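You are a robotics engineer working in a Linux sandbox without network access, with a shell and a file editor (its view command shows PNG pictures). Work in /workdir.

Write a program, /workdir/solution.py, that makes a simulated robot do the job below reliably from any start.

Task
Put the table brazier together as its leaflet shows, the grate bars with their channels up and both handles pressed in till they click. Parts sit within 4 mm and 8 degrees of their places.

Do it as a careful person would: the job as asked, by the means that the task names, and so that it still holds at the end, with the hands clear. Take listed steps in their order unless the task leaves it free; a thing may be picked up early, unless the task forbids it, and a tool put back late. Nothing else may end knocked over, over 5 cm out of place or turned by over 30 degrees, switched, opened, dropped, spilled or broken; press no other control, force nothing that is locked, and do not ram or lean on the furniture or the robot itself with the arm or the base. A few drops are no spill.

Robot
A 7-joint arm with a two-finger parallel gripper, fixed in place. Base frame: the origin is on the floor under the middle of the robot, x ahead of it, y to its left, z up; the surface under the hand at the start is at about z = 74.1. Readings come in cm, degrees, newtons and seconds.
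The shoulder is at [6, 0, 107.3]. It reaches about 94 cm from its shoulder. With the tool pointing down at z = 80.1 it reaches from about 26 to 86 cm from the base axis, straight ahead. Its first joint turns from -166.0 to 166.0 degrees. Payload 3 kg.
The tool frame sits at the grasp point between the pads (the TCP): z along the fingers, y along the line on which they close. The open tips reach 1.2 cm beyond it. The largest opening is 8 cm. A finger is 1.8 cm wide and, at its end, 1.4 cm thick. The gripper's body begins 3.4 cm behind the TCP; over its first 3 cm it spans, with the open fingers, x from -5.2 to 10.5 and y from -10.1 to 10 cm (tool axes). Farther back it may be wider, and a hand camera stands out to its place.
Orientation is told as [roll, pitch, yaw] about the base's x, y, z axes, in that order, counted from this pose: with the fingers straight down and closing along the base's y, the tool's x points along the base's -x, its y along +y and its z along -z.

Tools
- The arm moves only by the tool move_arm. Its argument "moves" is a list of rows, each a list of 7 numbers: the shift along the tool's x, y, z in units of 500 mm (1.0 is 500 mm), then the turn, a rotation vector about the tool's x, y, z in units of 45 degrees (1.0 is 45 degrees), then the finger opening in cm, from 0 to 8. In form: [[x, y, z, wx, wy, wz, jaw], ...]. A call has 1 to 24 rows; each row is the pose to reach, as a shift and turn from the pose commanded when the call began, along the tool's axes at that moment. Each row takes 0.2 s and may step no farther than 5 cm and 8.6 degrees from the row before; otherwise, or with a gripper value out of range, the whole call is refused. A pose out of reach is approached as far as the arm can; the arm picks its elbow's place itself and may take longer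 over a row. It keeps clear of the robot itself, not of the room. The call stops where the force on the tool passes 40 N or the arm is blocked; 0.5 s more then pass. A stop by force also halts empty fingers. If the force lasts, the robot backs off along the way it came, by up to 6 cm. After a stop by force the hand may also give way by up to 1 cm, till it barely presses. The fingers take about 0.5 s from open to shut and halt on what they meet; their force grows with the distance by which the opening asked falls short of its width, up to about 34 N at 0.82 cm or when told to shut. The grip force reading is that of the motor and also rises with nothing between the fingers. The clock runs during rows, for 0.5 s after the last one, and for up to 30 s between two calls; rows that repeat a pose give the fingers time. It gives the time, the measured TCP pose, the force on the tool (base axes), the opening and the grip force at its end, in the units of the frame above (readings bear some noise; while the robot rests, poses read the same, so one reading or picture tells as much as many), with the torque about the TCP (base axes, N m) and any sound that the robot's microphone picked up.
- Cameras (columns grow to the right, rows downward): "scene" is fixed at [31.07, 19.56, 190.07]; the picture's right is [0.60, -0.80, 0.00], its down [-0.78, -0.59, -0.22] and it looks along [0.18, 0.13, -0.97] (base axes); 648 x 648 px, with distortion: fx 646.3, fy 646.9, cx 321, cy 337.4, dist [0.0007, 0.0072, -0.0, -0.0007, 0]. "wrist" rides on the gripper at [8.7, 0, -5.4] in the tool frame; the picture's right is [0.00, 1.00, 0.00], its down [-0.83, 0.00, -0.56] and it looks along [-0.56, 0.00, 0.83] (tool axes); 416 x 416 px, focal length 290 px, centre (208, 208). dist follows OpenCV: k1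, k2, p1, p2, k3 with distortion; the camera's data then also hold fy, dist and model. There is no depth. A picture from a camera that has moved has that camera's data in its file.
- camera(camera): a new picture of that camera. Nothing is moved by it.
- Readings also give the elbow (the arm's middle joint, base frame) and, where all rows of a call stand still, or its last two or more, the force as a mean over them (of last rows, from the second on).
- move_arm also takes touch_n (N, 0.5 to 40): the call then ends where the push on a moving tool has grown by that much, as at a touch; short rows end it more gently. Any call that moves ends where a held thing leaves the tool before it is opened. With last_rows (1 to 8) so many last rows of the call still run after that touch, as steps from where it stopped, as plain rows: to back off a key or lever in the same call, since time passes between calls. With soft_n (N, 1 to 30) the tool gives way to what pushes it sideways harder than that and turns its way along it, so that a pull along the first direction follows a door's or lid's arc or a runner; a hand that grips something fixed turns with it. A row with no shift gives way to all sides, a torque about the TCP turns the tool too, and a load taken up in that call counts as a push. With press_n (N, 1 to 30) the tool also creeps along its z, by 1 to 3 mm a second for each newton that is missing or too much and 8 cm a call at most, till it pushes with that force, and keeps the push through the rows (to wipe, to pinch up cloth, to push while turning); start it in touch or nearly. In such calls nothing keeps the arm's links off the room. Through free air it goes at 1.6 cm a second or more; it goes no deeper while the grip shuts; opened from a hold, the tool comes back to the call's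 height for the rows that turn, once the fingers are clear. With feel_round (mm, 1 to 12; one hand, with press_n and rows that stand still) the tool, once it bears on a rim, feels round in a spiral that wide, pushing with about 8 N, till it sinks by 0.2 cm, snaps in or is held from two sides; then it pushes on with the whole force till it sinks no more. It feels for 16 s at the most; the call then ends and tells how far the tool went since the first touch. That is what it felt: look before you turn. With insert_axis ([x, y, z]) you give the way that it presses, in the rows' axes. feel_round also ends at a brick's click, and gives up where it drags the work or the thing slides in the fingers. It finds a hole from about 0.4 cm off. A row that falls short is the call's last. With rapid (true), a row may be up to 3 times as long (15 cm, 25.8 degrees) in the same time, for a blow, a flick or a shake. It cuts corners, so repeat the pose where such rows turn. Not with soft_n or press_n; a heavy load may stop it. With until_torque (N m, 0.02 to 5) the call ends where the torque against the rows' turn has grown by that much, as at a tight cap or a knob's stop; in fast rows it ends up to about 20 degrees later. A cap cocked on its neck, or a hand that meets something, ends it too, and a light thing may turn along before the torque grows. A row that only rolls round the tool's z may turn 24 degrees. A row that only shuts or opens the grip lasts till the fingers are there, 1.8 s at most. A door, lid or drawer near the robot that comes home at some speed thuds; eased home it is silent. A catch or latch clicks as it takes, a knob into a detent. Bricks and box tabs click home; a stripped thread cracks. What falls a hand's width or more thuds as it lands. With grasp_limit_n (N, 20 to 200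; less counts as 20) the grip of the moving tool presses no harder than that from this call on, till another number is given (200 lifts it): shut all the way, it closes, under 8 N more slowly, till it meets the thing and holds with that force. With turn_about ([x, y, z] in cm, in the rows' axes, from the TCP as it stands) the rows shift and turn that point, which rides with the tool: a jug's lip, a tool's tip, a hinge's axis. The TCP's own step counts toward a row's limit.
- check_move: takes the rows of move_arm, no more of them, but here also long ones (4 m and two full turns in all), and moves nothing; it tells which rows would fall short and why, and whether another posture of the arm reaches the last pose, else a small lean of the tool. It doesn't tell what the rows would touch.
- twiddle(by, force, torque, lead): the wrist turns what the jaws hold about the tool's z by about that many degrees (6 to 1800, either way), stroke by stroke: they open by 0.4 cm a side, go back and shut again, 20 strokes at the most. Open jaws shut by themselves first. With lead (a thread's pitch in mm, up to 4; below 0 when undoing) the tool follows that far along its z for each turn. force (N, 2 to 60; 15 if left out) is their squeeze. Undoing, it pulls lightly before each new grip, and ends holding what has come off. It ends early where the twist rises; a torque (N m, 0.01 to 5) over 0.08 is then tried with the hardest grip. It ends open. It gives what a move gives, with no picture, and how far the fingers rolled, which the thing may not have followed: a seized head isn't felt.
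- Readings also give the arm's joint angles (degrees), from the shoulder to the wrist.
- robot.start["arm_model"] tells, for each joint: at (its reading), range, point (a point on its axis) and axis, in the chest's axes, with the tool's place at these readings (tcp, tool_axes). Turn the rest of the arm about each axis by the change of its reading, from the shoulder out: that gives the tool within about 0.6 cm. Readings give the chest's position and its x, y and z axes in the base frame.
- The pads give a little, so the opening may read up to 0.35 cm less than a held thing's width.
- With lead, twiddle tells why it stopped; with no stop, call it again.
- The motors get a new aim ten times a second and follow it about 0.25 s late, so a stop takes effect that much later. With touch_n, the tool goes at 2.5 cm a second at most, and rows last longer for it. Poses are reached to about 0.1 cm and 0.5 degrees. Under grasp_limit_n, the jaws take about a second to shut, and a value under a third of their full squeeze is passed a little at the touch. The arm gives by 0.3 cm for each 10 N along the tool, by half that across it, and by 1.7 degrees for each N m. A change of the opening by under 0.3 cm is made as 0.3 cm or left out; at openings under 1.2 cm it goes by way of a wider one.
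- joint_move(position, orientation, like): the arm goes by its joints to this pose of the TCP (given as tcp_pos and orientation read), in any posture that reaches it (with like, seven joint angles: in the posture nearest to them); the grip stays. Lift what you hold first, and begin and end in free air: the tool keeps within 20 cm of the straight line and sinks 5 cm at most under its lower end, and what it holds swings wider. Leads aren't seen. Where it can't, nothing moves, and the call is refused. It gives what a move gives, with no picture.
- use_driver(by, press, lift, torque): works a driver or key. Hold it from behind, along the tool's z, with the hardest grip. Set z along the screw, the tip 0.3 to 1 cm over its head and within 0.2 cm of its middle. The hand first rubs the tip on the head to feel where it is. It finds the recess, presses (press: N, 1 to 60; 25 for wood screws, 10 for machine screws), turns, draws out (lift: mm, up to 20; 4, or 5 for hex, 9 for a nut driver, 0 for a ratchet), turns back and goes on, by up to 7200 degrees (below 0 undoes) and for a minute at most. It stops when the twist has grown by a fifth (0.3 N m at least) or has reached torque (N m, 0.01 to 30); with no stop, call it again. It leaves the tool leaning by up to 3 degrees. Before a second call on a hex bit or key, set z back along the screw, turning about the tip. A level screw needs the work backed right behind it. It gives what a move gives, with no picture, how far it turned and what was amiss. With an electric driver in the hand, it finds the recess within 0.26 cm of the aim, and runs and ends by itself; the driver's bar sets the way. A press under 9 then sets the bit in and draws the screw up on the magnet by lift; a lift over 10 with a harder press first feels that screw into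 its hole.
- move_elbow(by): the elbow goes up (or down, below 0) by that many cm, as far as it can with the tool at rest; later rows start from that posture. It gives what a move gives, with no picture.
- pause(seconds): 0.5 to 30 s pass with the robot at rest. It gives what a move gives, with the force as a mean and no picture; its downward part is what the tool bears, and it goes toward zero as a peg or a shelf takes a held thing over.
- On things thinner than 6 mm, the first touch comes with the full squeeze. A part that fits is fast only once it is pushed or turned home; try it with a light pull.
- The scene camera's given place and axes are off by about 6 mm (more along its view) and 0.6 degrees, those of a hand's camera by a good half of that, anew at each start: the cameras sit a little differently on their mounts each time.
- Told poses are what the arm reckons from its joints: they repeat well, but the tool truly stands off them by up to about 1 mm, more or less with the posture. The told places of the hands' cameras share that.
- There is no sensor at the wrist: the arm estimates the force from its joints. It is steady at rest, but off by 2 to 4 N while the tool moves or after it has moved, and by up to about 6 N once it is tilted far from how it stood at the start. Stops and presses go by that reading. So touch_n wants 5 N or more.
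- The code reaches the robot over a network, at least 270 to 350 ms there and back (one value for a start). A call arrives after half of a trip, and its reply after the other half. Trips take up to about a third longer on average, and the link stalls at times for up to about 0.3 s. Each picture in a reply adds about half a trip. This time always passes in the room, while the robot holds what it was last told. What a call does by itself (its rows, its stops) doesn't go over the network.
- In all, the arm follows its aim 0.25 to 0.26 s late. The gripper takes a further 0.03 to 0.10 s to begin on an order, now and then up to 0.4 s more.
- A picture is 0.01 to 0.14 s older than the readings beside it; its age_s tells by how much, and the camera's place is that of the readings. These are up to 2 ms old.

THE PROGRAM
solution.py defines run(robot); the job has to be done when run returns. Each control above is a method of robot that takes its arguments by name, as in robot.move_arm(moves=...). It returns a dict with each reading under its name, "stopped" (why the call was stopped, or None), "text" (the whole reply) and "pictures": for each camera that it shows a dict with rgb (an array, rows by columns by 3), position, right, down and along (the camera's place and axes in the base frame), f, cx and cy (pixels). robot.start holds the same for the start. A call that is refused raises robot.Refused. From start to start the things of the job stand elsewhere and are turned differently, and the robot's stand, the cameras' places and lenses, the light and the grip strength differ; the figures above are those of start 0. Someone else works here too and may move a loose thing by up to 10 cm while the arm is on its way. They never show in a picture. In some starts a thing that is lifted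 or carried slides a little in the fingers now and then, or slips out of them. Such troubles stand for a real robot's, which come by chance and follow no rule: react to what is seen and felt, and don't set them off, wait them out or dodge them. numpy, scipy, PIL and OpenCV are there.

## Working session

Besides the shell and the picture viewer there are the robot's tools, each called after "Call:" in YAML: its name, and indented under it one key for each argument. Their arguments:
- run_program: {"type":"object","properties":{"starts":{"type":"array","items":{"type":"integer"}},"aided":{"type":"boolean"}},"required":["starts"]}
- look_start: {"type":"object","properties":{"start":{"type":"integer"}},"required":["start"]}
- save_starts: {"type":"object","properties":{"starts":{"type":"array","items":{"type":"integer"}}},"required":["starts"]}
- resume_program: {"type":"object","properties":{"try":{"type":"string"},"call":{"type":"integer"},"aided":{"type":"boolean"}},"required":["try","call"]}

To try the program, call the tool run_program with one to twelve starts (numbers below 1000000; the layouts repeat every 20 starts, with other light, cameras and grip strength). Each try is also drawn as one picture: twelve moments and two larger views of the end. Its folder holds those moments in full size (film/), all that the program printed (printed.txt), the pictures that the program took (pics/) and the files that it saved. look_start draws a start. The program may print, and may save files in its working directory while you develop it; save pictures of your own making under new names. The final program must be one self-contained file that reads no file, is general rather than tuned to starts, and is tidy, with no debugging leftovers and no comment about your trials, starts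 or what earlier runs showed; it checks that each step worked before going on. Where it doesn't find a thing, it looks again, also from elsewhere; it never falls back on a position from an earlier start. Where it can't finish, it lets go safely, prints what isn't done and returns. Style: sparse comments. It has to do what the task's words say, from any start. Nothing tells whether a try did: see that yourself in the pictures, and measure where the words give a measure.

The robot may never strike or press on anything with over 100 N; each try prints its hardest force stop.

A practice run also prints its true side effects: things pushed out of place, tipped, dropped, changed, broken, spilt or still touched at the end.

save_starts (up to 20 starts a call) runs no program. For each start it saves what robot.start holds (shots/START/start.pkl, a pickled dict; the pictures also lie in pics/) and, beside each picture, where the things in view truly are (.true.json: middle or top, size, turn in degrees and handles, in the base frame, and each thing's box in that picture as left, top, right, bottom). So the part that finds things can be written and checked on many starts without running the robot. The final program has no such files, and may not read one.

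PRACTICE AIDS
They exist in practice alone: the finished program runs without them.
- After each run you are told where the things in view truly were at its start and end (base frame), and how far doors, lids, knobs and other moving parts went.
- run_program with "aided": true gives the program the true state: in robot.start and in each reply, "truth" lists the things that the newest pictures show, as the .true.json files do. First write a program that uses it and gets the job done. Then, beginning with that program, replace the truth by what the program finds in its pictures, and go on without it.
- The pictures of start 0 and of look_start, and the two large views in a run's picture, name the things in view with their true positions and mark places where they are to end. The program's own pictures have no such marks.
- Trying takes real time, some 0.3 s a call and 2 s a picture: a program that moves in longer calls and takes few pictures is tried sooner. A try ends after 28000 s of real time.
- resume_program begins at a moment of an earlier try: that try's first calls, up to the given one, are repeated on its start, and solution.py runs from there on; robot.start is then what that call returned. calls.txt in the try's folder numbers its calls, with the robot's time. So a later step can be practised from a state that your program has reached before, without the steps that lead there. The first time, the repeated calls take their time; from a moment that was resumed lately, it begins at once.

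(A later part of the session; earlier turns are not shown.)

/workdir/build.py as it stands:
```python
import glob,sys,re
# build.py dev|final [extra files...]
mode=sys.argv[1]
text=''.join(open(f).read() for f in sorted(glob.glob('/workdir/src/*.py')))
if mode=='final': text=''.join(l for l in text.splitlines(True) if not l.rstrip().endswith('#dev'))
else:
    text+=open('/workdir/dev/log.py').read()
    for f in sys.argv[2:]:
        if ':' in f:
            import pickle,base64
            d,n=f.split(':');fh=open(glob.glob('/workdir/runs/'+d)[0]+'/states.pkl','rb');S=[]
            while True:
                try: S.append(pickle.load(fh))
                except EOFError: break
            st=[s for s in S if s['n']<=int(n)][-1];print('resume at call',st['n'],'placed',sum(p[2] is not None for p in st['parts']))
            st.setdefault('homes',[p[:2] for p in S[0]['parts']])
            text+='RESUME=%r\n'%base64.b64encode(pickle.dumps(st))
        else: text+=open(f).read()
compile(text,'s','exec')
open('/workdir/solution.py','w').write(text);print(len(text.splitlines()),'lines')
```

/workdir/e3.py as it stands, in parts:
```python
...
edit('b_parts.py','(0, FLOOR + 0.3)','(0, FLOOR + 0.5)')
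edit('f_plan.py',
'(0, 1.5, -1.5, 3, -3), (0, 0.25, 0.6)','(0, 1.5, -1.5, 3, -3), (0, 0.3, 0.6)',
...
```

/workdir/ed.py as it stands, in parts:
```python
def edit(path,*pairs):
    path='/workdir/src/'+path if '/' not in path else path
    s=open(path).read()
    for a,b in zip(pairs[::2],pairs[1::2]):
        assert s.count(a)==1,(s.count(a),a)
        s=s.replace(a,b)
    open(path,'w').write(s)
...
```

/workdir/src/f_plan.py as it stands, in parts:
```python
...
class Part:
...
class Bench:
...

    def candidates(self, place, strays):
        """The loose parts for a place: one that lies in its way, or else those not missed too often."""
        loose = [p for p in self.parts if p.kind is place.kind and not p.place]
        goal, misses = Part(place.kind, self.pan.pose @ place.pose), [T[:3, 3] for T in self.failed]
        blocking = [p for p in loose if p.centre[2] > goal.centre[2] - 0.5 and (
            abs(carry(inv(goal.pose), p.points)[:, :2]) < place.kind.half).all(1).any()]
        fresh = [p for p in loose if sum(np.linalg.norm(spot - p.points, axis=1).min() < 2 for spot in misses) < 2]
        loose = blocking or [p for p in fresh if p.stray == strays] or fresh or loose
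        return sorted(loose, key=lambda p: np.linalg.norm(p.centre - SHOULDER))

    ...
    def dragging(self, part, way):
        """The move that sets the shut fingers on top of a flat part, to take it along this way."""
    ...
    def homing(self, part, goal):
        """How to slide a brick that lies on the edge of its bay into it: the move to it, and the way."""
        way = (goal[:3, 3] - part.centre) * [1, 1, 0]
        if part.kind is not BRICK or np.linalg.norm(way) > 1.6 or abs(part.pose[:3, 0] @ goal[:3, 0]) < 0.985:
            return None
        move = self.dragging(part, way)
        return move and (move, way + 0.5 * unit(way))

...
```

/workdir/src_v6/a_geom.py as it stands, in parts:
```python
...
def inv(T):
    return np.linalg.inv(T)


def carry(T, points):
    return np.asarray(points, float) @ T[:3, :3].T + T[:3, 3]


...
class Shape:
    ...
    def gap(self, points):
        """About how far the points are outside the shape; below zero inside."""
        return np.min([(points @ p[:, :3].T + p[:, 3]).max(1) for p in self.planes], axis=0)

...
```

Call:
resume_program:
  try: "042_start101"
  call: 56
  aided: true

```text
start 101: the program ran to its end; ended at 473 s after 142 calls; force stops 0; side effects: none; picture: runs/045_start101/film.png
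truly, at the start (base frame, cm): brazier pan middle [73.6, 15.1, 78.7], turned -94.0 degrees; grate bar middle [55.8, 51.7, 76.6], turned -14.0 degrees; grate bar middle [59.1, 50.9, 76.6], turned -14.0 degrees; grate bar middle [62.4, 50.0, 76.6], turned -14.0 degrees; grate bar middle [65.7, 49.2, 76.6], turned -14.0 degrees; grate bar middle [69.0, 48.4, 76.6], turned -14.0 degrees; grate bar middle [72.3, 47.5, 76.6], turned -14.0 degrees; grate bar middle [75.6, 46.7, 76.6], turned -14.0 degrees; grate bar middle [78.9, 45.9, 76.6], turned -14.0 degrees; grate bar middle [82.2, 45.0, 76.6], turned -14.0 degrees; grate comb middle [55.6, 17.4, 76.3], turned -93.0 degrees; grate comb middle [59.4, 17.2, 76.3], turned -93.0 degrees; grease gutter middle [51.2, 17.7, 75.5], turned -93.0 degrees; small firebrick middle [52.1, -15.3, 75.6], turned -104.0 degrees; small firebrick middle [60.5, -21.6, 75.6], turned -7.0 degrees; small firebrick middle [68.0, -22.5, 75.6], turned -7.0 degrees
truly, at the end (base frame, cm): brazier pan middle [73.6, 15.0, 78.7], turned -94.0 degrees; grate bar middle [55.8, 51.7, 76.6], turned -14.0 degrees; grate bar middle [59.1, 50.9, 76.6], turned -14.0 degrees; grate bar middle [62.4, 50.0, 76.6], turned -14.0 degrees; grate bar middle [65.7, 49.2, 76.6], turned -14.0 degrees; grate bar middle [69.0, 48.4, 76.6], turned -14.0 degrees; grate bar middle [72.3, 47.5, 76.6], turned -14.0 degrees; grate bar middle [75.6, 46.7, 76.6], turned -14.0 degrees; grate bar middle [78.9, 45.9, 76.6], turned -14.0 degrees; grate bar middle [82.2, 45.0, 76.6], turned -14.0 degrees; grate comb middle [55.6, 17.4, 76.3], turned -93.0 degrees; grate comb middle [59.4, 17.2, 76.3], turned -93.0 degrees; grease gutter middle [51.2, 17.7, 75.5], turned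 -93.0 degrees; small firebrick middle [76.1, 18.0, 80.6], turned -94.0 degrees; small firebrick middle [76.6, 24.2, 80.6], turned -94.0 degrees; small firebrick middle [75.2, 5.5, 80.6], turned -94.0 degrees
the brazier is assembled
```

```bash
cd /workdir && grep -A9 "NOTE home" runs/045_start101/log.txt | sed 's/ q \[.*el [0-9]*//; s/ M \[[^]]*\]//; s/ miss \[[^]]*\]//; s/  */ /g; s/\[ /[/g' | cut -c1-150; grep "NOTE\|MISHAP\|^seated\|^placed\|recheck fire" runs/045_start101/log.txt | cut -c1-100
```

```text
NOTE home [1.65 -1.01 -0. ] 1.5 0.0
 mv#66 t317.1 n8 [75.36 24.9 87.37] [0. 0.2 60. ] F [-2. 0.7 0.4] jaw 0.5 0.52 0.0 {'stops so far': '1, the hardest at 40 N'}
 mv#67 t321.2 n16 [75.41 25.04 83.39] [0. 0.1 60.1] F [-2.1 -0.6 0. ] jaw 0.5 0.52 0.1 {'touch_n': 6} stopped in row 16: the force on the tool changed
 mv#68 t326.9 n24 [76.97 23.98 82.87] [0. 0. 60.1] F [-4.6 2.6 4.1] jaw 0.5 0.52 0.1 {'press_n': 5} {'stops so far': '1, the hardest at 40 N'}
 mv#69 t329.0 n6 [77. 23.93 86.67] [-0.1 0.1 60.1] F [-1.3 1.1 0.8] jaw 0.5 0.52 0.0 {'stops so far': '1, the hardest at 40 N'}
 mv#70 t330.6 n4 [77.01 23.92 87.69] [-0.1 0.1 60.1] F [-2.2 -2.2 1. ] jaw 0.5 0.52 0.0 {'stops so far': '1, the hardest at 40 N'}
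 mv#71 t334.5 n15 [72.92 27.02 93.71] [0.2 4.3 -40.6] F [-1. 0.8 -0.1] jaw 8.0 7.96 0.1 {'stops so far': '1, the hardest at 40 N'}
 mv#73 t337.9 n10 [71.78 23.66 93.52] [0.3 2.3 19.6] F [-1.2 -0.1 0.5] jaw 8.0 7.96 0.0 {'stops so far': '1, the hardest at 40 N'}
 mv#75 t340.9 n8 [67.46 23.75 93.59] [-0.1 32.2 49.9] F [-0.1 0.1 1.2] jaw 8.0 7.96 0.1 {'stops so far': '1, the hardest at 40 N'}
 mv#77 t343.9 n8 [74.76 21.74 93.69] [0. 4.2 79.5] F [-1.1 2. 2.1] jaw 8.0 7.96 0.1 {'stops so far': '1, the hardest at 40 N'}
NOTE survey
NOTE sign firebrick 0.94
NOTE found 0.94 [-10.   1.   7.] 1 
NOTE home [ 1.65 -1.01 -0.  ] 1.5 0.0
NOTE review
  recheck firebrick 0.25 7.36 True None
NOTE sign firebrick 1.38
NOTE found 1.37 [-9.  2.  7.] 0 firebrick 1
NOTE unsure firebrick False
seated -0.12 [-1.6  0.   0. ]
placed firebrick True [ 0.02  0.06  0.   -0.22 -0.49 -0.11]
seated -0.1 [-0.3 -0.4  2.1]
placed firebrick True [-0.02 -0.01  0.02 -0.09 -0.33 -0.43]
placed firebrick True [ 0.06  0.03  0.05  0.47 -0.3   0.03]
seated -0.12 [-1.7 -0.1 -0.2]
placed firebrick True [-0.01  0.02  0.03 -0.35 -0.47 -0.45]
placed firebrick True [-0.02  0.06  0.13  1.37  0.23  0.13]
placed firebrick True [ 0.03 -0.1   0.06 -1.65 -0.16  0.  ]
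```

```bash
cd /workdir && python3 - <<'E'
from ed import *
edit('f_plan.py','''    def candidates(self, place, strays):''','''    def misses(self, part):
        return sum(np.linalg.norm(T[:3, 3] - part.points, axis=1).min() < 2 for T in self.failed)

    def candidates(self, place, strays):''',
'''        goal, misses = Part(place.kind, self.pan.pose @ place.pose), [T[:3, 3] for T in self.failed]
''','''        goal = Part(place.kind, self.pan.pose @ place.pose)
''',
'''if sum(np.linalg.norm(spot - p.points, axis=1).min() < 2 for spot in misses) < 2]''','''if self.misses(p) < 2]''',
'''        move = self.dragging(part, way)
        return move and''','''        move = self.misses(part) < 2 and self.dragging(part, way)
        return move and''')
E
grep -n "self.points =" -B6 -A3 src/a_geom.py; python3 build.py dev 043_start101:394
```

```text
142-        self._keep(np.array(rows))
143-        self._keep(self.rows[self._creased() | (self.rows[:, 3] > 0)])
144-
145-    def _keep(self, rows):
146-        self.rows = rows
147-        a, b = self.corners[rows[:, 0].astype(int)], self.corners[rows[:, 1].astype(int)]
148:        self.points = a + (b - a) * rows[:, 2:3]
149-        self.tangents = unit(b - a)
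150-        self.left, self.right = rows[:, 4:7], rows[:, 7:10]
151-        self.round = ((self.left * self.right).sum(1) > 0.95) & (rows[:, 3] == 0)
resume at call 394 placed 16
2280 lines
```

```bash
cd /workdir && python3 - <<'E'
from ed import *
edit('f_plan.py','''        return sum(np.linalg.norm(T[:3, 3] - part.points, axis=1).min() < 2 for T in self.failed)
''','''        spots = np.reshape([T[:3, 3] for T in self.failed], (-1, 3))
        return (part.kind.shape.gap(carry(inv(part.pose), spots)) < 1.8).sum()
''')
E
python3 build.py dev 043_start101:394
```

```text
resume at call 394 placed 16
2281 lines
```

Call:
resume_program:
  try: "043_start101"
  call: 394
  aided: true

```text
start 101: the program ran to its end; ended at 1026 s after 103 calls; force stops 1, the hardest at 40 N; side effects: none; picture: runs/046_start101/film.png
truly, at the start (base frame, cm): brazier pan middle [73.6, 15.1, 78.7], turned -94.0 degrees; grate bar middle [55.8, 51.7, 76.6], turned -14.0 degrees; grate bar middle [59.1, 50.9, 76.6], turned -14.0 degrees; grate bar middle [62.4, 50.0, 76.6], turned -14.0 degrees; grate bar middle [65.7, 49.2, 76.6], turned -14.0 degrees; grate bar middle [69.0, 48.4, 76.6], turned -14.0 degrees; grate bar middle [72.3, 47.5, 76.6], turned -14.0 degrees; grate bar middle [75.6, 46.7, 76.6], turned -14.0 degrees; grate bar middle [78.9, 45.9, 76.6], turned -14.0 degrees; grate bar middle [82.2, 45.0, 76.6], turned -14.0 degrees; grate comb middle [55.6, 17.4, 76.3], turned -93.0 degrees; grate comb middle [59.4, 17.2, 76.3], turned -93.0 degrees; grease gutter middle [51.2, 17.7, 75.5], turned -93.0 degrees; small firebrick middle [52.1, -15.3, 75.6], turned -104.0 degrees; small firebrick middle [60.5, -21.6, 75.6], turned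 -7.0 degrees; small firebrick middle [68.0, -22.5, 75.6], turned -7.0 degrees
truly, at the end (base frame, cm): brazier pan middle [73.7, 15.2, 78.7], turned -94.0 degrees; grate bar middle [74.2, 3.3, 85.0], turned -94.0 degrees; grate bar middle [74.3, 6.2, 85.0], turned -94.0 degrees; grate bar middle [74.5, 9.2, 85.0], turned -94.0 degrees; grate bar middle [74.7, 12.2, 85.0], turned -94.0 degrees; grate bar middle [74.9, 15.2, 85.0], turned -94.0 degrees; grate bar middle [75.2, 18.2, 85.0], turned -94.0 degrees; grate bar middle [75.4, 21.2, 85.0], turned -94.0 degrees; grate bar middle [75.6, 24.2, 85.0], turned -94.0 degrees; grate bar middle [75.8, 27.2, 85.0], turned -94.0 degrees; grate comb middle [81.9, 14.7, 83.5], turned -94.0 degrees; grate comb middle [70.1, 15.6, 83.5], turned -94.0 degrees; grease gutter middle [65.8, 15.8, 82.4], turned -94.0 degrees; small firebrick middle [76.2, 18.2, 80.6], turned -94.0 degrees; small firebrick middle [76.7, 24.4, 80.6], turned -94.0 degrees; small firebrick middle [75.2, 5.7, 80.6], turned -94.0 degrees
the brazier is assembled
```

```bash
cd /workdir && head -12 runs/046_start101/log.txt | sed 's/ q \[.*el [0-9]*//; s/ miss \[[^]]*\]//; s/  */ /g; s/\[ /[/g' | cut -c1-130; grep "NOTE\|MISHAP\|^stock\|^plan\|TRUTH" runs/046_start101/log.txt | sed 's/  */ /g' | cut -c1-600; cat sm.py
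```

```text
===== grate bar 9
NOTE pull grate bar [-4.08 1.01 0. ] 0.0
 mv#395 t815.6 n24 [62.54 43.76 87.81] [-0.1 0. 166.4] F [1.4 1. -0.3] M [-0.14 0.17 -0.02] jaw 3.2 3.18 0.0 {'stops so far': '1, 
 mv#396 t817.3 n4 [62.55 43.82 80.34] [-0.2 0.1 165.8] F [-0.7 -0.5 2.6] M [0.17 0.17 0.02] jaw 3.2 3.18 0.0 {'stops so far': '1, 
 mv#397 t820.3 n11 [62.56 43.78 76.33] [-0.2 0.1 165.8] F [-1.7 1. 1.1] M [-0.1 -0.03 -0.03] jaw 3.2 3.18 0.0 {'touch_n': 6} {'sto
 mv#398 t821.8 n2 [62.56 43.79 76.36] [-0.2 0.1 165.8] F [-1.2 2.7 1.6] M [-0.32 0.01 -0.07] jaw 0.0 1.18 44.5 {'stops so far': '1
 mv#399 t824.5 n9 [58.49 44.79 76.36] [0.1 0. 165.9] F [-1.3 0.9 1.4] M [-0.03 0.09 -0.18] jaw 0.0 1.18 44.2 {'touch_n': 25} {'sto
 mv#400 t826.0 n2 [58.49 44.78 76.35] [0.1 0. 165.9] F [-0.8 3. -0.1] M [-0.1 -0.06 -0.12] jaw 3.2 3.18 0.0 {'stops so far': '1, t
 mv#401 t827.1 n1 [58.94 44.74 76.39] [0.1 0. 165.9] F [-2.8 1.4 0.2] M [-0.14 -0.24 0.01] jaw 3.2 3.18 0.1 {'stops so far': '1, t
 mv#402 t829.4 n7 [58.93 44.65 80.4 ] [0.1 0. 165.9] F [-2.1 0.4 -0.9] M [-0.13 -0.02 -0.4 ] jaw 3.2 3.18 0.1 {'stops so far': '1,
NOTE survey
 mv#403 t831.0 n4 [58.9 44.65 87.65] [0.1 0. 165.9] F [-3.5 0.9 0.5] M [-0.17 -0.18 -0.18] jaw 3.2 3.18 0.2 {'stops so far': '1, t
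NOTE pull grate bar [-4.08 1.01 0. ] 0.0
NOTE survey
stock handle 0.69 [27.11 -8.73 0.88] 0.33
stock handle 0.63 [27.58 2.75 0.88] 0.12
stock grate bar 0.54 [-31.22 2.33 1.98] 1.57
plan 9.59 [0. 0.] [ -2. 0.59 -20. ]
plan 0.24 [0. 0.] [ 0. -0.03 -0. ]
plan 0.0 [0. 0.] [ 0. -0.03 -0. ]
TRUTH pan[ 0.04 -0. 4.99] t0 bar[11.87 1.34 11.29] t0 bar[ 8.97 1.24 11.29] t0 bar[ 5.96 1.22 11.29] t0 bar[ 2.96 1.21 11.29] t0 bar[-0.05 1.2 11.29] t0 bar[-3.06 1.28 11.29] t0 bar[-6.07 1.27 11.29] t0 bar[-9.08 1.25 11.29] t0 bar[-12.08 1.24 11.29] t0 comb[-0.05 8.21 9.79] t0 comb[-0.11 -3.62 9.79] t0 gutter[-0. -7.92 8.69] t0 firebrick[-3.13 2.28 6.89] t0 firebrick[-9.35 2.34 6.89] t0 firebrick[9.4 2.17 6.89] t0
TRUTH pan[ 0.04 -0. 4.99] t0 bar[11.87 1.34 11.29] t0 bar[ 8.97 1.24 11.29] t0 bar[ 5.96 1.22 11.29] t0 bar[ 2.96 1.21 11.29] t0 bar[-0.05 1.2 11.29] t0 bar[-3.06 1.28 11.29] t0 bar[-6.07 1.27 11.29] t0 bar[-9.08 1.25 11.29] t0 bar[-12.08 1.24 11.29] t0 comb[-0.05 8.21 9.79] t0 comb[-0.11 -3.62 9.79] t0 gutter[-0. -7.92 8.69] t0 firebrick[-3.13 2.28 6.89] t0 firebrick[-9.35 2.34 6.89] t0 firebrick[9.4 2.17 6.89] t0
import sys,glob,re
import numpy as np
Q={}
for d in sorted(glob.glob('/workdir/runs/'+sys.argv[1])):
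    out=[];cur='';n=0;t=0;last=''
    def add(s):
        global last
        if out and out[-1].endswith(s): return
        out.append((f'[{cur}] ' if cur!=last else '')+f'#{n} {s}');last=cur
    for l in open(d+'/log.txt'):
        if l.startswith('====='): cur=l[6:].strip().replace('grate ','').replace('fire','').replace('grease ','')
        m=re.search(r'#(\d+)',l)
        if m: n=m.group(1)
        if l.startswith('MISHAP') and not(out and 'DROP' in out[-1]): add(l[7:60].strip())
        m=re.search(r'#\d+ (\w+) (.*) moved \[(.*?)\] support ([\d.]+)',l)
        if m:
            v=np.array(m.group(3).split(),float);Q.setdefault((m.group(1),m.group(2)),[]).append(float(m.group(4)))
            if m.group(1)=='hold' and(abs(v[0])>.3 or abs(v[2])>.25 or abs(v[4])>2.5): add(f'slide {v[0]:.1f},{v[2]:.1f},{v[4]:.0f}')
            if m.group(1)=='pan' and(abs(v[:2]).max()>.2 or abs(v[5])>.7): add(f'pan {v[0]:.1f},{v[1]:.1f},{v[5]:.1f}')
        if l.startswith('seated') and float(l.split()[1])>(.95 if 'bar' in cur else 1.5 if 'handle' in cur else .3): add(f'high {l.split()[1]}'+'w'*('wrig' in l))
        if l.startswith('placed'):
            v=np.array(re.search(r'\[(.*?)\]',l).group(1).split(),float)
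            if np.linalg.norm(v[:3])>.25 or abs(v[3:5]).max()>3 or 'False' in l: add(f'off {v[:4].round(1).tolist()}'+' unseen'*('False' in l))
        if 'heard' in l and "'snap'" not in l: add(l.split("heard':")[-1].strip(" '}\n")[:20])
        if 'passed its limit' in l: add('FORCE '+l.split('limit at ')[1][:5]+l.split('jaw')[1][:22].split(' q')[0])
        if l.startswith('TRUTH'): bad=re.findall(r'([a-z]+)\[([^]]*)\] t([3-9]|[1-9]\d+)\b',l);[add('TILT %s %s'%(b[0],b[2])) for b in bad]
        if l.startswith('NOTE') and not l.startswith('NOTE review') and not re.match(r'NOTE sign.* (0.[7-9]|[1-9].)\d*$',l): add(re.sub(' +',' ',l[5:90].strip()))
    print(d.split('/')[-1],f'(end {cur} #{n})','|','; '.join(out)[:int(sys.argv[3]) if sys.argv[3:] else 900])
if sys.argv[2:3]==['q']:
    for k in sorted(Q): print(k,len(Q[k]),np.percentile(Q[k],[0,5,50]).round(2),end='; ')
```

```bash
cd /workdir && rm -rf src_v6 && cp -r src src_v6 && python3 build.py dev
```

```text
2280 lines
```

Call:
run_program:
  starts: [108,109,110,111,112,113,114,115]
  aided: true

```text
start 108: the program ran to its end; ended at 1006 s after 498 calls; force stops 0; side effects: none; picture: runs/047_start108/film.png
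truly, at the start (base frame, cm): brazier pan middle [65.9, 24.3, 79.6], turned -85.0 degrees; grate bar middle [44.9, 56.2, 77.5], turned -5.0 degrees; grate bar middle [48.3, 55.9, 77.5], turned -5.0 degrees; grate bar middle [51.7, 55.6, 77.5], turned -5.0 degrees; grate bar middle [55.1, 55.3, 77.5], turned -5.0 degrees; grate bar middle [58.5, 55.1, 77.5], turned -5.0 degrees; grate bar middle [61.9, 54.8, 77.5], turned -5.0 degrees; grate bar middle [65.2, 54.5, 77.5], turned -5.0 degrees; grate bar middle [68.6, 54.3, 77.5], turned -5.0 degrees; grate bar middle [72.0, 54.0, 77.5], turned -5.0 degrees; grate comb middle [45.9, 20.2, 77.3], turned -84.0 degrees; grate comb middle [49.7, 20.6, 77.3], turned -84.0 degrees; grease gutter middle [40.9, 22.7, 76.4], turned 99.0 degrees; small firebrick middle [48.8, -16.8, 76.5], turned 133.0 degrees; small firebrick middle [60.3, -16.6, 76.5], turned 8.0 degrees; small firebrick middle [67.4, -11.2, 76.5], turned 1.0 degrees
truly, at the end (base frame, cm): brazier pan middle [66.0, 24.3, 79.6], turned -85.0 degrees; grate bar middle [68.4, 12.5, 85.9], turned -84.0 degrees; grate bar middle [68.0, 15.5, 85.9], turned -85.0 degrees; grate bar middle [67.8, 18.5, 85.9], turned -85.0 degrees; grate bar middle [67.4, 21.4, 85.9], turned -85.0 degrees; grate bar middle [67.2, 24.4, 85.9], turned -85.0 degrees; grate bar middle [66.9, 27.4, 85.9], turned -85.0 degrees; grate bar middle [66.6, 30.4, 85.9], turned -85.0 degrees; grate bar middle [66.4, 33.4, 85.9], turned -85.0 degrees; grate bar middle [66.2, 36.4, 85.9], turned -85.0 degrees; grate comb middle [74.1, 25.1, 84.5], turned -85.0 degrees; grate comb middle [62.3, 24.0, 84.5], turned -85.0 degrees; grease gutter middle [58.1, 23.4, 83.3], turned 95.0 degrees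; small firebrick middle [67.3, 33.8, 81.5], turned 95.0 degrees; small firebrick middle [69.1, 15.1, 81.5], turned -85.0 degrees; small firebrick middle [67.9, 27.6, 81.5], turned -85.0 degrees
the brazier is assembled

start 109: the program ran to its end; ended at 919 s after 471 calls; force stops 0; side effects: none; picture: runs/047_start109/film.png
truly, at the start (base frame, cm): brazier pan middle [66.1, -5.7, 79.7], turned -97.0 degrees; grate bar middle [56.3, 29.9, 77.6], turned -14.0 degrees; grate bar middle [59.6, 29.1, 77.6], turned -14.0 degrees; grate bar middle [62.9, 28.3, 77.6], turned -14.0 degrees; grate bar middle [66.2, 27.5, 77.6], turned -14.0 degrees; grate bar middle [69.6, 26.7, 77.6], turned -14.0 degrees; grate bar middle [72.9, 25.9, 77.6], turned -14.0 degrees; grate bar middle [76.2, 25.1, 77.6], turned -14.0 degrees; grate bar middle [79.5, 24.3, 77.6], turned -14.0 degrees; grate bar middle [82.8, 23.5, 77.6], turned -14.0 degrees; grate comb middle [49.0, -3.7, 77.4], turned -97.0 degrees; grate comb middle [52.8, -4.2, 77.4], turned -97.0 degrees; grease gutter middle [41.7, -2.5, 76.1], turned 84.0 degrees; small firebrick middle [42.6, -36.5, 76.7], turned -61.0 degrees; small firebrick middle [52.3, -36.8, 76.7], turned -7.0 degrees; small firebrick middle [59.8, -37.7, 76.7], turned -7.0 degrees
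truly, at the end (base frame, cm): brazier pan middle [66.2, -5.8, 79.7], turned -96.0 degrees; grate bar middle [66.1, -17.7, 86.0], turned -96.0 degrees; grate bar middle [66.4, -14.8, 86.0], turned -96.0 degrees; grate bar middle [66.7, -11.8, 86.0], turned -96.0 degrees; grate bar middle [67.0, -8.8, 86.0], turned -96.0 degrees; grate bar middle [67.4, -5.9, 86.0], turned -96.0 degrees; grate bar middle [67.7, -2.9, 86.0], turned -96.0 degrees; grate bar middle [68.0, 0.1, 86.0], turned -96.0 degrees; grate bar middle [68.4, 3.1, 86.0], turned -96.0 degrees; grate bar middle [68.7, 6.1, 86.0], turned -96.0 degrees; grate comb middle [74.3, -6.6, 84.6], turned -96.0 degrees; grate comb middle [62.6, -5.3, 84.6], turned -96.0 degrees; grease gutter middle [58.3, -4.9, 83.5], turned 84.0 degrees; small firebrick middle [69.4, 3.3, 81.7], turned -96.0 degrees; small firebrick middle [67.3, -15.3, 81.7], turned -96.0 degrees; small firebrick middle [68.7, -2.9, 81.7], turned -96.0 degrees
the brazier is assembled

start 110: the program ran to its end; ended at 954 s after 463 calls; force stops 1, the hardest at 40 N; side effects: none; picture: runs/047_start110/film.png
truly, at the start (base frame, cm): brazier pan middle [64.0, 0.3, 78.7], turned -96.0 degrees; grate bar middle [52.6, 34.6, 76.6], turned -15.0 degrees; grate bar middle [55.9, 33.8, 76.6], turned -15.0 degrees; grate bar middle [59.2, 32.9, 76.6], turned -15.0 degrees; grate bar middle [62.5, 32.1, 76.6], turned -15.0 degrees; grate bar middle [65.8, 31.2, 76.6], turned -15.0 degrees; grate bar middle [69.1, 30.4, 76.6], turned -15.0 degrees; grate bar middle [72.4, 29.5, 76.6], turned -15.0 degrees; grate bar middle [75.7, 28.7, 76.6], turned -15.0 degrees; grate bar middle [78.9, 27.8, 76.6], turned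 -15.0 degrees; grate comb middle [46.4, 2.9, 76.3], turned -97.0 degrees; grate comb middle [50.2, 2.4, 76.3], turned -97.0 degrees; grease gutter middle [42.0, 3.4, 75.5], turned -97.0 degrees; small firebrick middle [40.3, -34.5, 75.6], turned -20.0 degrees; small firebrick middle [49.3, -34.3, 75.6], turned -13.0 degrees; small firebrick middle [58.1, -34.3, 75.6], turned -2.0 degrees
truly, at the end (base frame, cm): brazier pan middle [64.1, 0.3, 78.7], turned -96.0 degrees; grate bar middle [64.2, -11.7, 85.0], turned -96.0 degrees; grate bar middle [64.4, -8.7, 85.0], turned -96.0 degrees; grate bar middle [64.6, -5.7, 85.0], turned -96.0 degrees; grate bar middle [64.9, -2.7, 85.0], turned -96.0 degrees; grate bar middle [65.3, 0.3, 85.0], turned -96.0 degrees; grate bar middle [65.5, 3.3, 85.0], turned -96.0 degrees; grate bar middle [65.8, 6.2, 85.0], turned -96.0 degrees; grate bar middle [66.2, 9.3, 85.0], turned -96.0 degrees; grate bar middle [66.5, 12.2, 85.0], turned -96.0 degrees; grate comb middle [72.2, -0.4, 83.5], turned -96.0 degrees; grate comb middle [60.4, 0.8, 83.5], turned -96.0 degrees; grease gutter middle [56.2, 1.1, 82.4], turned -96.0 degrees; small firebrick middle [67.2, 9.4, 80.6], turned -96.0 degrees; small firebrick middle [65.3, -9.2, 80.6], turned -96.0 degrees; small firebrick middle [66.6, 3.3, 80.6], turned -96.0 degrees
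the brazier is assembled

start 111: the program ran to its end; ended at 897 s after 462 calls; force stops 1, the hardest at 40 N; side effects: none; picture: runs/047_start111/film.png
truly, at the start (base frame, cm): brazier pan middle [67.3, 12.9, 78.6], turned -90.0 degrees; grate bar middle [44.4, 42.2, 76.5], turned 10.0 degrees; grate bar middle [47.7, 42.8, 76.5], turned 10.0 degrees; grate bar middle [51.1, 43.4, 76.5], turned 10.0 degrees; grate bar middle [54.4, 44.0, 76.5], turned 10.0 degrees; grate bar middle [57.8, 44.7, 76.5], turned 10.0 degrees; grate bar middle [61.1, 45.3, 76.5], turned 10.0 degrees; grate bar middle [64.4, 45.9, 76.5], turned 10.0 degrees; grate bar middle [67.8, 46.5, 76.5], turned 10.0 degrees; grate bar middle [71.1, 47.1, 76.5], turned 10.0 degrees; grate comb middle [46.0, 12.0, 76.2], turned -88.0 degrees; grate comb middle [49.8, 12.2, 76.2], turned -88.0 degrees; grease gutter middle [41.6, 11.8, 75.4], turned -88.0 degrees; small firebrick middle [47.7, -17.8, 75.5], turned -76.0 degrees; small firebrick middle [63.6, -18.6, 75.5], turned 28.0 degrees; small firebrick middle [46.6, -28.1, 75.3], turned -82.0 degrees
truly, at the end (base frame, cm): brazier pan middle [67.3, 12.9, 78.6], turned -90.0 degrees; grate bar middle [68.6, 1.0, 84.9], turned -90.0 degrees; grate bar middle [68.5, 4.0, 84.9], turned -90.0 degrees; grate bar middle [68.6, 7.0, 84.9], turned -90.0 degrees; grate bar middle [68.5, 10.0, 84.9], turned -90.0 degrees; grate bar middle [68.5, 13.0, 84.9], turned -90.0 degrees; grate bar middle [68.5, 16.0, 84.9], turned -90.0 degrees; grate bar middle [68.6, 19.0, 84.9], turned -90.0 degrees; grate bar middle [68.6, 22.0, 84.9], turned -90.0 degrees; grate bar middle [68.6, 25.0, 84.9], turned -90.0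 degrees; grate comb middle [75.5, 13.0, 83.4], turned -90.0 degrees; grate comb middle [63.6, 13.0, 83.4], turned -90.0 degrees; grease gutter middle [59.3, 12.9, 82.3], turned -90.0 degrees; small firebrick middle [69.6, 22.3, 80.5], turned -90.0 degrees; small firebrick middle [69.5, 3.6, 80.5], turned -90.0 degrees; small firebrick middle [69.6, 9.8, 80.5], turned -90.0 degrees
the brazier is assembled

start 112: the program ran to its end; ended at 942 s after 471 calls; force stops 0; side effects: none; picture: runs/047_start112/film.png
truly, at the start (base frame, cm): brazier pan middle [58.4, 28.3, 78.4], turned -86.0 degrees; grate bar middle [33.9, 58.7, 76.3], turned 4.0 degrees; grate bar middle [37.3, 58.9, 76.3], turned 4.0 degrees; grate bar middle [40.7, 59.2, 76.3], turned 4.0 degrees; grate bar middle [44.1, 59.4, 76.3], turned 4.0 degrees; grate bar middle [47.4, 59.6, 76.3], turned 4.0 degrees; grate bar middle [50.8, 59.9, 76.3], turned 4.0 degrees; grate bar middle [54.2, 60.1, 76.3], turned 4.0 degrees; grate bar middle [57.6, 60.3, 76.3], turned 4.0 degrees; grate bar middle [61.0, 60.6, 76.3], turned 4.0 degrees; grate comb middle [39.6, 27.1, 76.1], turned -81.0 degrees; grate comb middle [43.4, 27.7, 76.1], turned -81.0 degrees; grease gutter middle [35.3, 26.5, 75.3], turned -81.0 degrees; small firebrick middle [40.0, -8.6, 75.3], turned -7.0 degrees; small firebrick middle [51.7, -8.1, 75.4], turned 7.0 degrees; small firebrick middle [59.2, -7.2, 75.4], turned 7.0 degrees
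truly, at the end (base frame, cm): brazier pan middle [58.4, 28.4, 78.4], turned -86.0 degrees; grate bar middle [60.6, 16.6, 84.7], turned -86.0 degrees; grate bar middle [60.3, 19.6, 84.7], turned -86.0 degrees; grate bar middle [60.1, 22.6, 84.7], turned -86.0 degrees; grate bar middle [59.9, 25.6, 84.7], turned -86.0 degrees; grate bar middle [59.7, 28.6, 84.7], turned -86.0 degrees; grate bar middle [59.4, 31.6, 84.7], turned -86.0 degrees; grate bar middle [59.2, 34.6, 84.7], turned -86.0 degrees; grate bar middle [59.0, 37.5, 84.7], turned -86.0 degrees; grate bar middle [58.7, 40.6, 84.7], turned -86.0 degrees; grate comb middle [66.6, 29.1, 83.3], turned -86.0 degrees; grate comb middle [54.8, 28.2, 83.3], turned -86.0 degrees; grease gutter middle [50.4, 27.7, 82.2], turned -86.0 degrees; small firebrick middle [61.3, 19.2, 80.4], turned -86.0 degrees; small firebrick middle [59.9, 37.9, 80.4], turned -86.0 degrees; small firebrick middle [60.4, 31.7, 80.4], turned -86.0 degrees
the brazier is assembled

start 113: the program ran to its end; ended at 952 s after 475 calls; force stops 0; side effects: none; picture: runs/047_start113/film.png
truly, at the start (base frame, cm): brazier pan middle [65.2, 3.9, 78.9], turned -91.0 degrees; grate bar middle [44.0, 36.1, 76.8], turned -7.0 degrees; grate bar middle [47.4, 35.6, 76.8], turned -7.0 degrees; grate bar middle [50.8, 35.2, 76.8], turned -7.0 degrees; grate bar middle [54.1, 34.7, 76.8], turned -7.0 degrees; grate bar middle [57.5, 34.3, 76.8], turned -7.0 degrees; grate bar middle [60.9, 33.8, 76.8], turned -7.0 degrees; grate bar middle [64.3, 33.4, 76.8], turned -7.0 degrees; grate bar middle [67.6, 33.0, 76.8], turned -7.0 degrees; grate bar middle [71.0, 32.5, 76.8], turned -7.0 degrees; grate comb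 middle [47.4, 3.6, 76.6], turned -92.0 degrees; grate comb middle [51.2, 3.5, 76.6], turned -92.0 degrees; grease gutter middle [43.0, 3.7, 75.7], turned -92.0 degrees; small firebrick middle [46.6, -35.8, 75.8], turned -3.0 degrees; small firebrick middle [54.9, -35.7, 75.8], turned 168.0 degrees; small firebrick middle [62.8, -31.4, 75.8], turned -3.0 degrees
truly, at the end (base frame, cm): brazier pan middle [65.2, 3.9, 78.9], turned -90.0 degrees; grate bar middle [66.4, -8.0, 85.2], turned -90.0 degrees; grate bar middle [66.4, -5.1, 85.2], turned -90.0 degrees; grate bar middle [66.4, -2.1, 85.2], turned -90.0 degrees; grate bar middle [66.5, 0.9, 85.2], turned -90.0 degrees; grate bar middle [66.4, 3.9, 85.2], turned -90.0 degrees; grate bar middle [66.5, 6.9, 85.2], turned -90.0 degrees; grate bar middle [66.4, 9.9, 85.2], turned -90.0 degrees; grate bar middle [66.5, 12.9, 85.2], turned -90.0 degrees; grate bar middle [66.5, 16.0, 85.2], turned -90.0 degrees; grate comb middle [73.3, 3.9, 83.8], turned -90.0 degrees; grate comb middle [61.6, 4.0, 83.8], turned -91.0 degrees; grease gutter middle [57.2, 3.9, 82.6], turned -90.0 degrees; small firebrick middle [67.5, 13.2, 80.8], turned -90.0 degrees; small firebrick middle [67.4, -5.5, 80.8], turned 90.0 degrees; small firebrick middle [67.5, 7.0, 80.8], turned -90.0 degrees
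the brazier is assembled

start 114: the program ran to its end; ended at 1113 s after 500 calls; force stops 0; side effects: none; picture: runs/047_start114/film.png
truly, at the start (base frame, cm): brazier pan middle [72.3, 25.8, 78.4], turned -86.0 degrees; grate bar middle [46.2, 58.2, 76.3], turned -2.0 degrees; grate bar middle [49.6, 58.2, 76.3], turned -2.0 degrees; grate bar middle [53.0, 58.1, 76.3], turned -2.0 degrees; grate bar middle [56.4, 58.0, 76.3], turned -2.0 degrees; grate bar middle [59.8, 57.9, 76.3], turned -2.0 degrees; grate bar middle [63.2, 57.8, 76.3], turned -2.0 degrees; grate bar middle [66.6, 57.7, 76.3], turned -2.0 degrees; grate bar middle [70.0, 57.6, 76.3], turned -2.0 degrees; grate bar middle [73.4, 57.5, 76.3], turned -2.0 degrees; grate comb middle [52.1, 25.1, 76.1], turned -88.0 degrees; grate comb middle [55.9, 25.3, 76.1], turned -88.0 degrees; grease gutter middle [47.7, 25.0, 75.2], turned -88.0 degrees; small firebrick middle [52.9, -13.6, 75.3], turned 143.0 degrees; small firebrick middle [61.6, -6.8, 75.3], turned 4.0 degrees; small firebrick middle [69.2, -6.2, 75.3], turned 4.0 degrees
truly, at the end (base frame, cm): brazier pan middle [72.4, 25.8, 78.4], turned -86.0 degrees; grate bar middle [74.6, 14.0, 84.7], turned -86.0 degrees; grate bar middle [74.3, 17.0, 84.7], turned -86.0 degrees; grate bar middle [74.1, 20.0, 84.7], turned -86.0 degrees; grate bar middle [73.8, 23.0, 84.7], turned -86.0 degrees; grate bar middle [73.7, 26.0, 84.7], turned -86.0 degrees; grate bar middle [73.6, 29.0, 84.7], turned -86.0 degrees; grate bar middle [73.2, 31.9, 84.7], turned -86.0 degrees; grate bar middle [73.1, 34.9, 84.7], turned -86.0 degrees; grate bar middle [73.0, 38.0, 84.7], turned -86.0 degrees; grate comb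 middle [80.5, 26.5, 83.3], turned -86.0 degrees; grate comb middle [68.7, 25.6, 83.3], turned -86.0 degrees; grease gutter middle [64.5, 25.3, 82.1], turned -86.0 degrees; small firebrick middle [74.0, 35.3, 80.3], turned 94.0 degrees; small firebrick middle [75.3, 16.6, 80.3], turned -86.0 degrees; small firebrick middle [74.5, 29.1, 80.3], turned -86.0 degrees
the brazier is assembled

start 115: the program ran to its end; ended at 1268 s after 565 calls; force stops 2, the hardest at 40 N; side effects: none; picture: runs/047_start115/film.png
truly, at the start (base frame, cm): brazier pan middle [63.2, 3.5, 79.6], turned -92.0 degrees; grate bar middle [52.8, 36.6, 77.5], turned 1.0 degrees; grate bar middle [56.2, 36.7, 77.5], turned 1.0 degrees; grate bar middle [59.6, 36.7, 77.5], turned 1.0 degrees; grate bar middle [63.0, 36.7, 77.5], turned 1.0 degrees; grate bar middle [66.4, 36.8, 77.5], turned 1.0 degrees; grate bar middle [69.8, 36.8, 77.5], turned 1.0 degrees; grate bar middle [73.2, 36.8, 77.5], turned 1.0 degrees; grate bar middle [76.6, 36.9, 77.5], turned 1.0 degrees; grate bar middle [80.0, 36.9, 77.5], turned 1.0 degrees; grate comb middle [45.3, 6.3, 77.2], turned -94.0 degrees; grate comb middle [49.1, 6.0, 77.2], turned -94.0 degrees; grease gutter middle [40.9, 6.6, 76.4], turned -94.0 degrees; small firebrick middle [42.2, -24.5, 76.5], turned -102.0 degrees; small firebrick middle [51.0, -34.7, 76.5], turned 177.0 degrees; small firebrick middle [58.9, -28.6, 76.5], turned -2.0 degrees
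truly, at the end (base frame, cm): brazier pan middle [63.3, 3.5, 79.6], turned -92.0 degrees; grate bar middle [64.2, -8.4, 85.9], turned -92.0 degrees; grate bar middle [64.2, -5.4, 85.9], turned -92.0 degrees; grate bar middle [64.3, -2.5, 85.9], turned -92.0 degrees; grate bar middle [64.4, 0.5, 85.9], turned -92.0 degrees; grate bar middle [64.5, 3.5, 85.9], turned -92.0 degrees; grate bar middle [64.6, 6.5, 85.9], turned -92.0 degrees; grate bar middle [64.7, 9.5, 85.9], turned -92.0 degrees; grate bar middle [64.8, 12.5, 85.9], turned -92.0 degrees; grate bar middle [65.0, 15.5, 85.9], turned -92.0 degrees; grate comb middle [71.4, 3.3, 84.4], turned -92.0 degrees; grate comb middle [59.7, 3.7, 84.4], turned -92.0 degrees; grease gutter middle [55.3, 3.7, 83.3], turned -92.0 degrees; small firebrick middle [65.8, 12.8, 81.5], turned -92.0 degrees; small firebrick middle [65.1, -5.9, 81.5], turned 88.0 degrees; small firebrick middle [65.7, 6.6, 81.5], turned -92.0 degrees
the brazier is assembled
```

```bash
cd /workdir && python3 sm.py '047*' x 1100 | sed 's/#[0-9]* unwind; //g'; grep -h "passed its limit" runs/047*/log.txt | sed 's/  */ /g; s/\[ /[/g' | cut -c1-260
```

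```text
047_start108 (end handle 2 #498) | [comb 2] #181 pull comb [-3.92 -0.4 -0. ] 0.0; #185 survey; [bar 8] #377 slide -0.1,0.4,1; [bar 9] #389 pull grate bar [-4.19 0.34 -0. ] 0.0; #397 survey; #429 slide -0.1,0.3,0; [handle 1] #454 high 2.93; #459 high 3.0
047_start109 (end handle 2 #471) | [pot] #130 high 0.43; [comb 1] #162 pull comb [-7.01 0.93 -0. ] 0.0; #166 survey; #168 unwind
047_start110 (end handle 2 #463) | [brick 4] #105 slide -0.0,-0.5,-0; [comb 1] #161 pull comb [-6.21 0.82 -0. ] 0.0; #163 FORCE 40 N  0.5 0.58 0.0; #165 survey
047_start111 (end handle 2 #462) | [brick 2] #70 FORCE 40 N  4.65 5.0 0.0; [comb 2] #182 pull comb [-2.93 -0.13 -0. ] 0.0; #186 survey
047_start112 (end handle 2 #471) | [gutter] #153 high 0.38; [comb 1] #167 pull comb [-5.31 -0.82 -0. ] 0.0; #171 survey
047_start113 (end handle 2 #475) | [gutter] #156 high 0.95; #161 high 0.36; [comb 1] #170 pull comb [-6.44 0.17 -0. ] 0.0; #174 survey
047_start114 (end handle 2 #500) | [gutter] #152 high 0.39; [comb 2] #186 pull comb [-3.96 -0.14 -0. ] 0.0; #190 survey; [bar 9] #395 pull grate bar [-4.2 0.1 -0. ] 0.0; #403 survey
047_start115 (end handle 2 #565) | #32 survey; #64 sign grate bar 0.37; [brick 1] #96 survey; [brick 2] #133 FORCE 40 N  4.65 4.98 0.0; [brick 4] #168 way out [-2.79 -1.09 0. ]; [comb 1] #226 pull comb [-6.23 0.45 -0. ] 0.0; #230 survey; [comb 2] #295 FORCE 40 N  0.5 0.42 0.0; [bar 9] #459 pull grate bar [-4.17 -0.1 -0. ] 0.0; #466 survey; #476 unwind
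 mv#163 t353.1 n16 [47.53 -3.35 75.85] [-0.1 0.2 -7.7] miss [0. -0.01 -0.66 0.1 0.2 0.22] F [-2. 0.2 0.2] M [0.07 -0.2 0.1 ] jaw 0.5 0.58 0.0 q [23 24 -19 148 40 12 -27] el 133 {'touch_n': 6} stopped in row 16: the force on the tool passed its limit at 40 N (t
 mv#70 t148.4 n2 [69.52 3.79 81.54] [-4.3 0.3 -0.4] miss [-0.08 0.05 0.08 0.2 -0.04 0.1 ] F [-0.3 1.5 2.4] M [0.02 0.07 0.05] jaw 4.65 5.0 0.0 q [21 38 -18 107 11 38 -1] el 127 stopped in row 2: the force on the tool passed its limit at 40 N (the {'stops so fa
 mv#133 t368.9 n2 [65.04 -5.67 82.61] [-4.2 0.1 -2.5] miss [0.06 0.09 0.03 0.2 -0.14 0.11] F [-1.7 3.8 0.4] M [0.13 0.04 0.01] jaw 4.65 4.98 0.0 q [24 33 -28 117 19 35 -14] el 130 stopped in row 2: the force on the tool passed its limit at 40 N (the {'stops so
 mv#295 t726.0 n16 [41.28 6.58 76.76] [-0.2 0. -4.1] miss [0.03 -0.01 -0.71 0.2 -0. -0.02] F [-1. -0.6 -0.5] M [0.09 0.07 0.09] jaw 0.5 0.42 0.0 q [37 18 -16 158 44 7 -18] el 135 {'touch_n': 6} stopped in row 16: the force on the tool passed its limit at 40 N 
```

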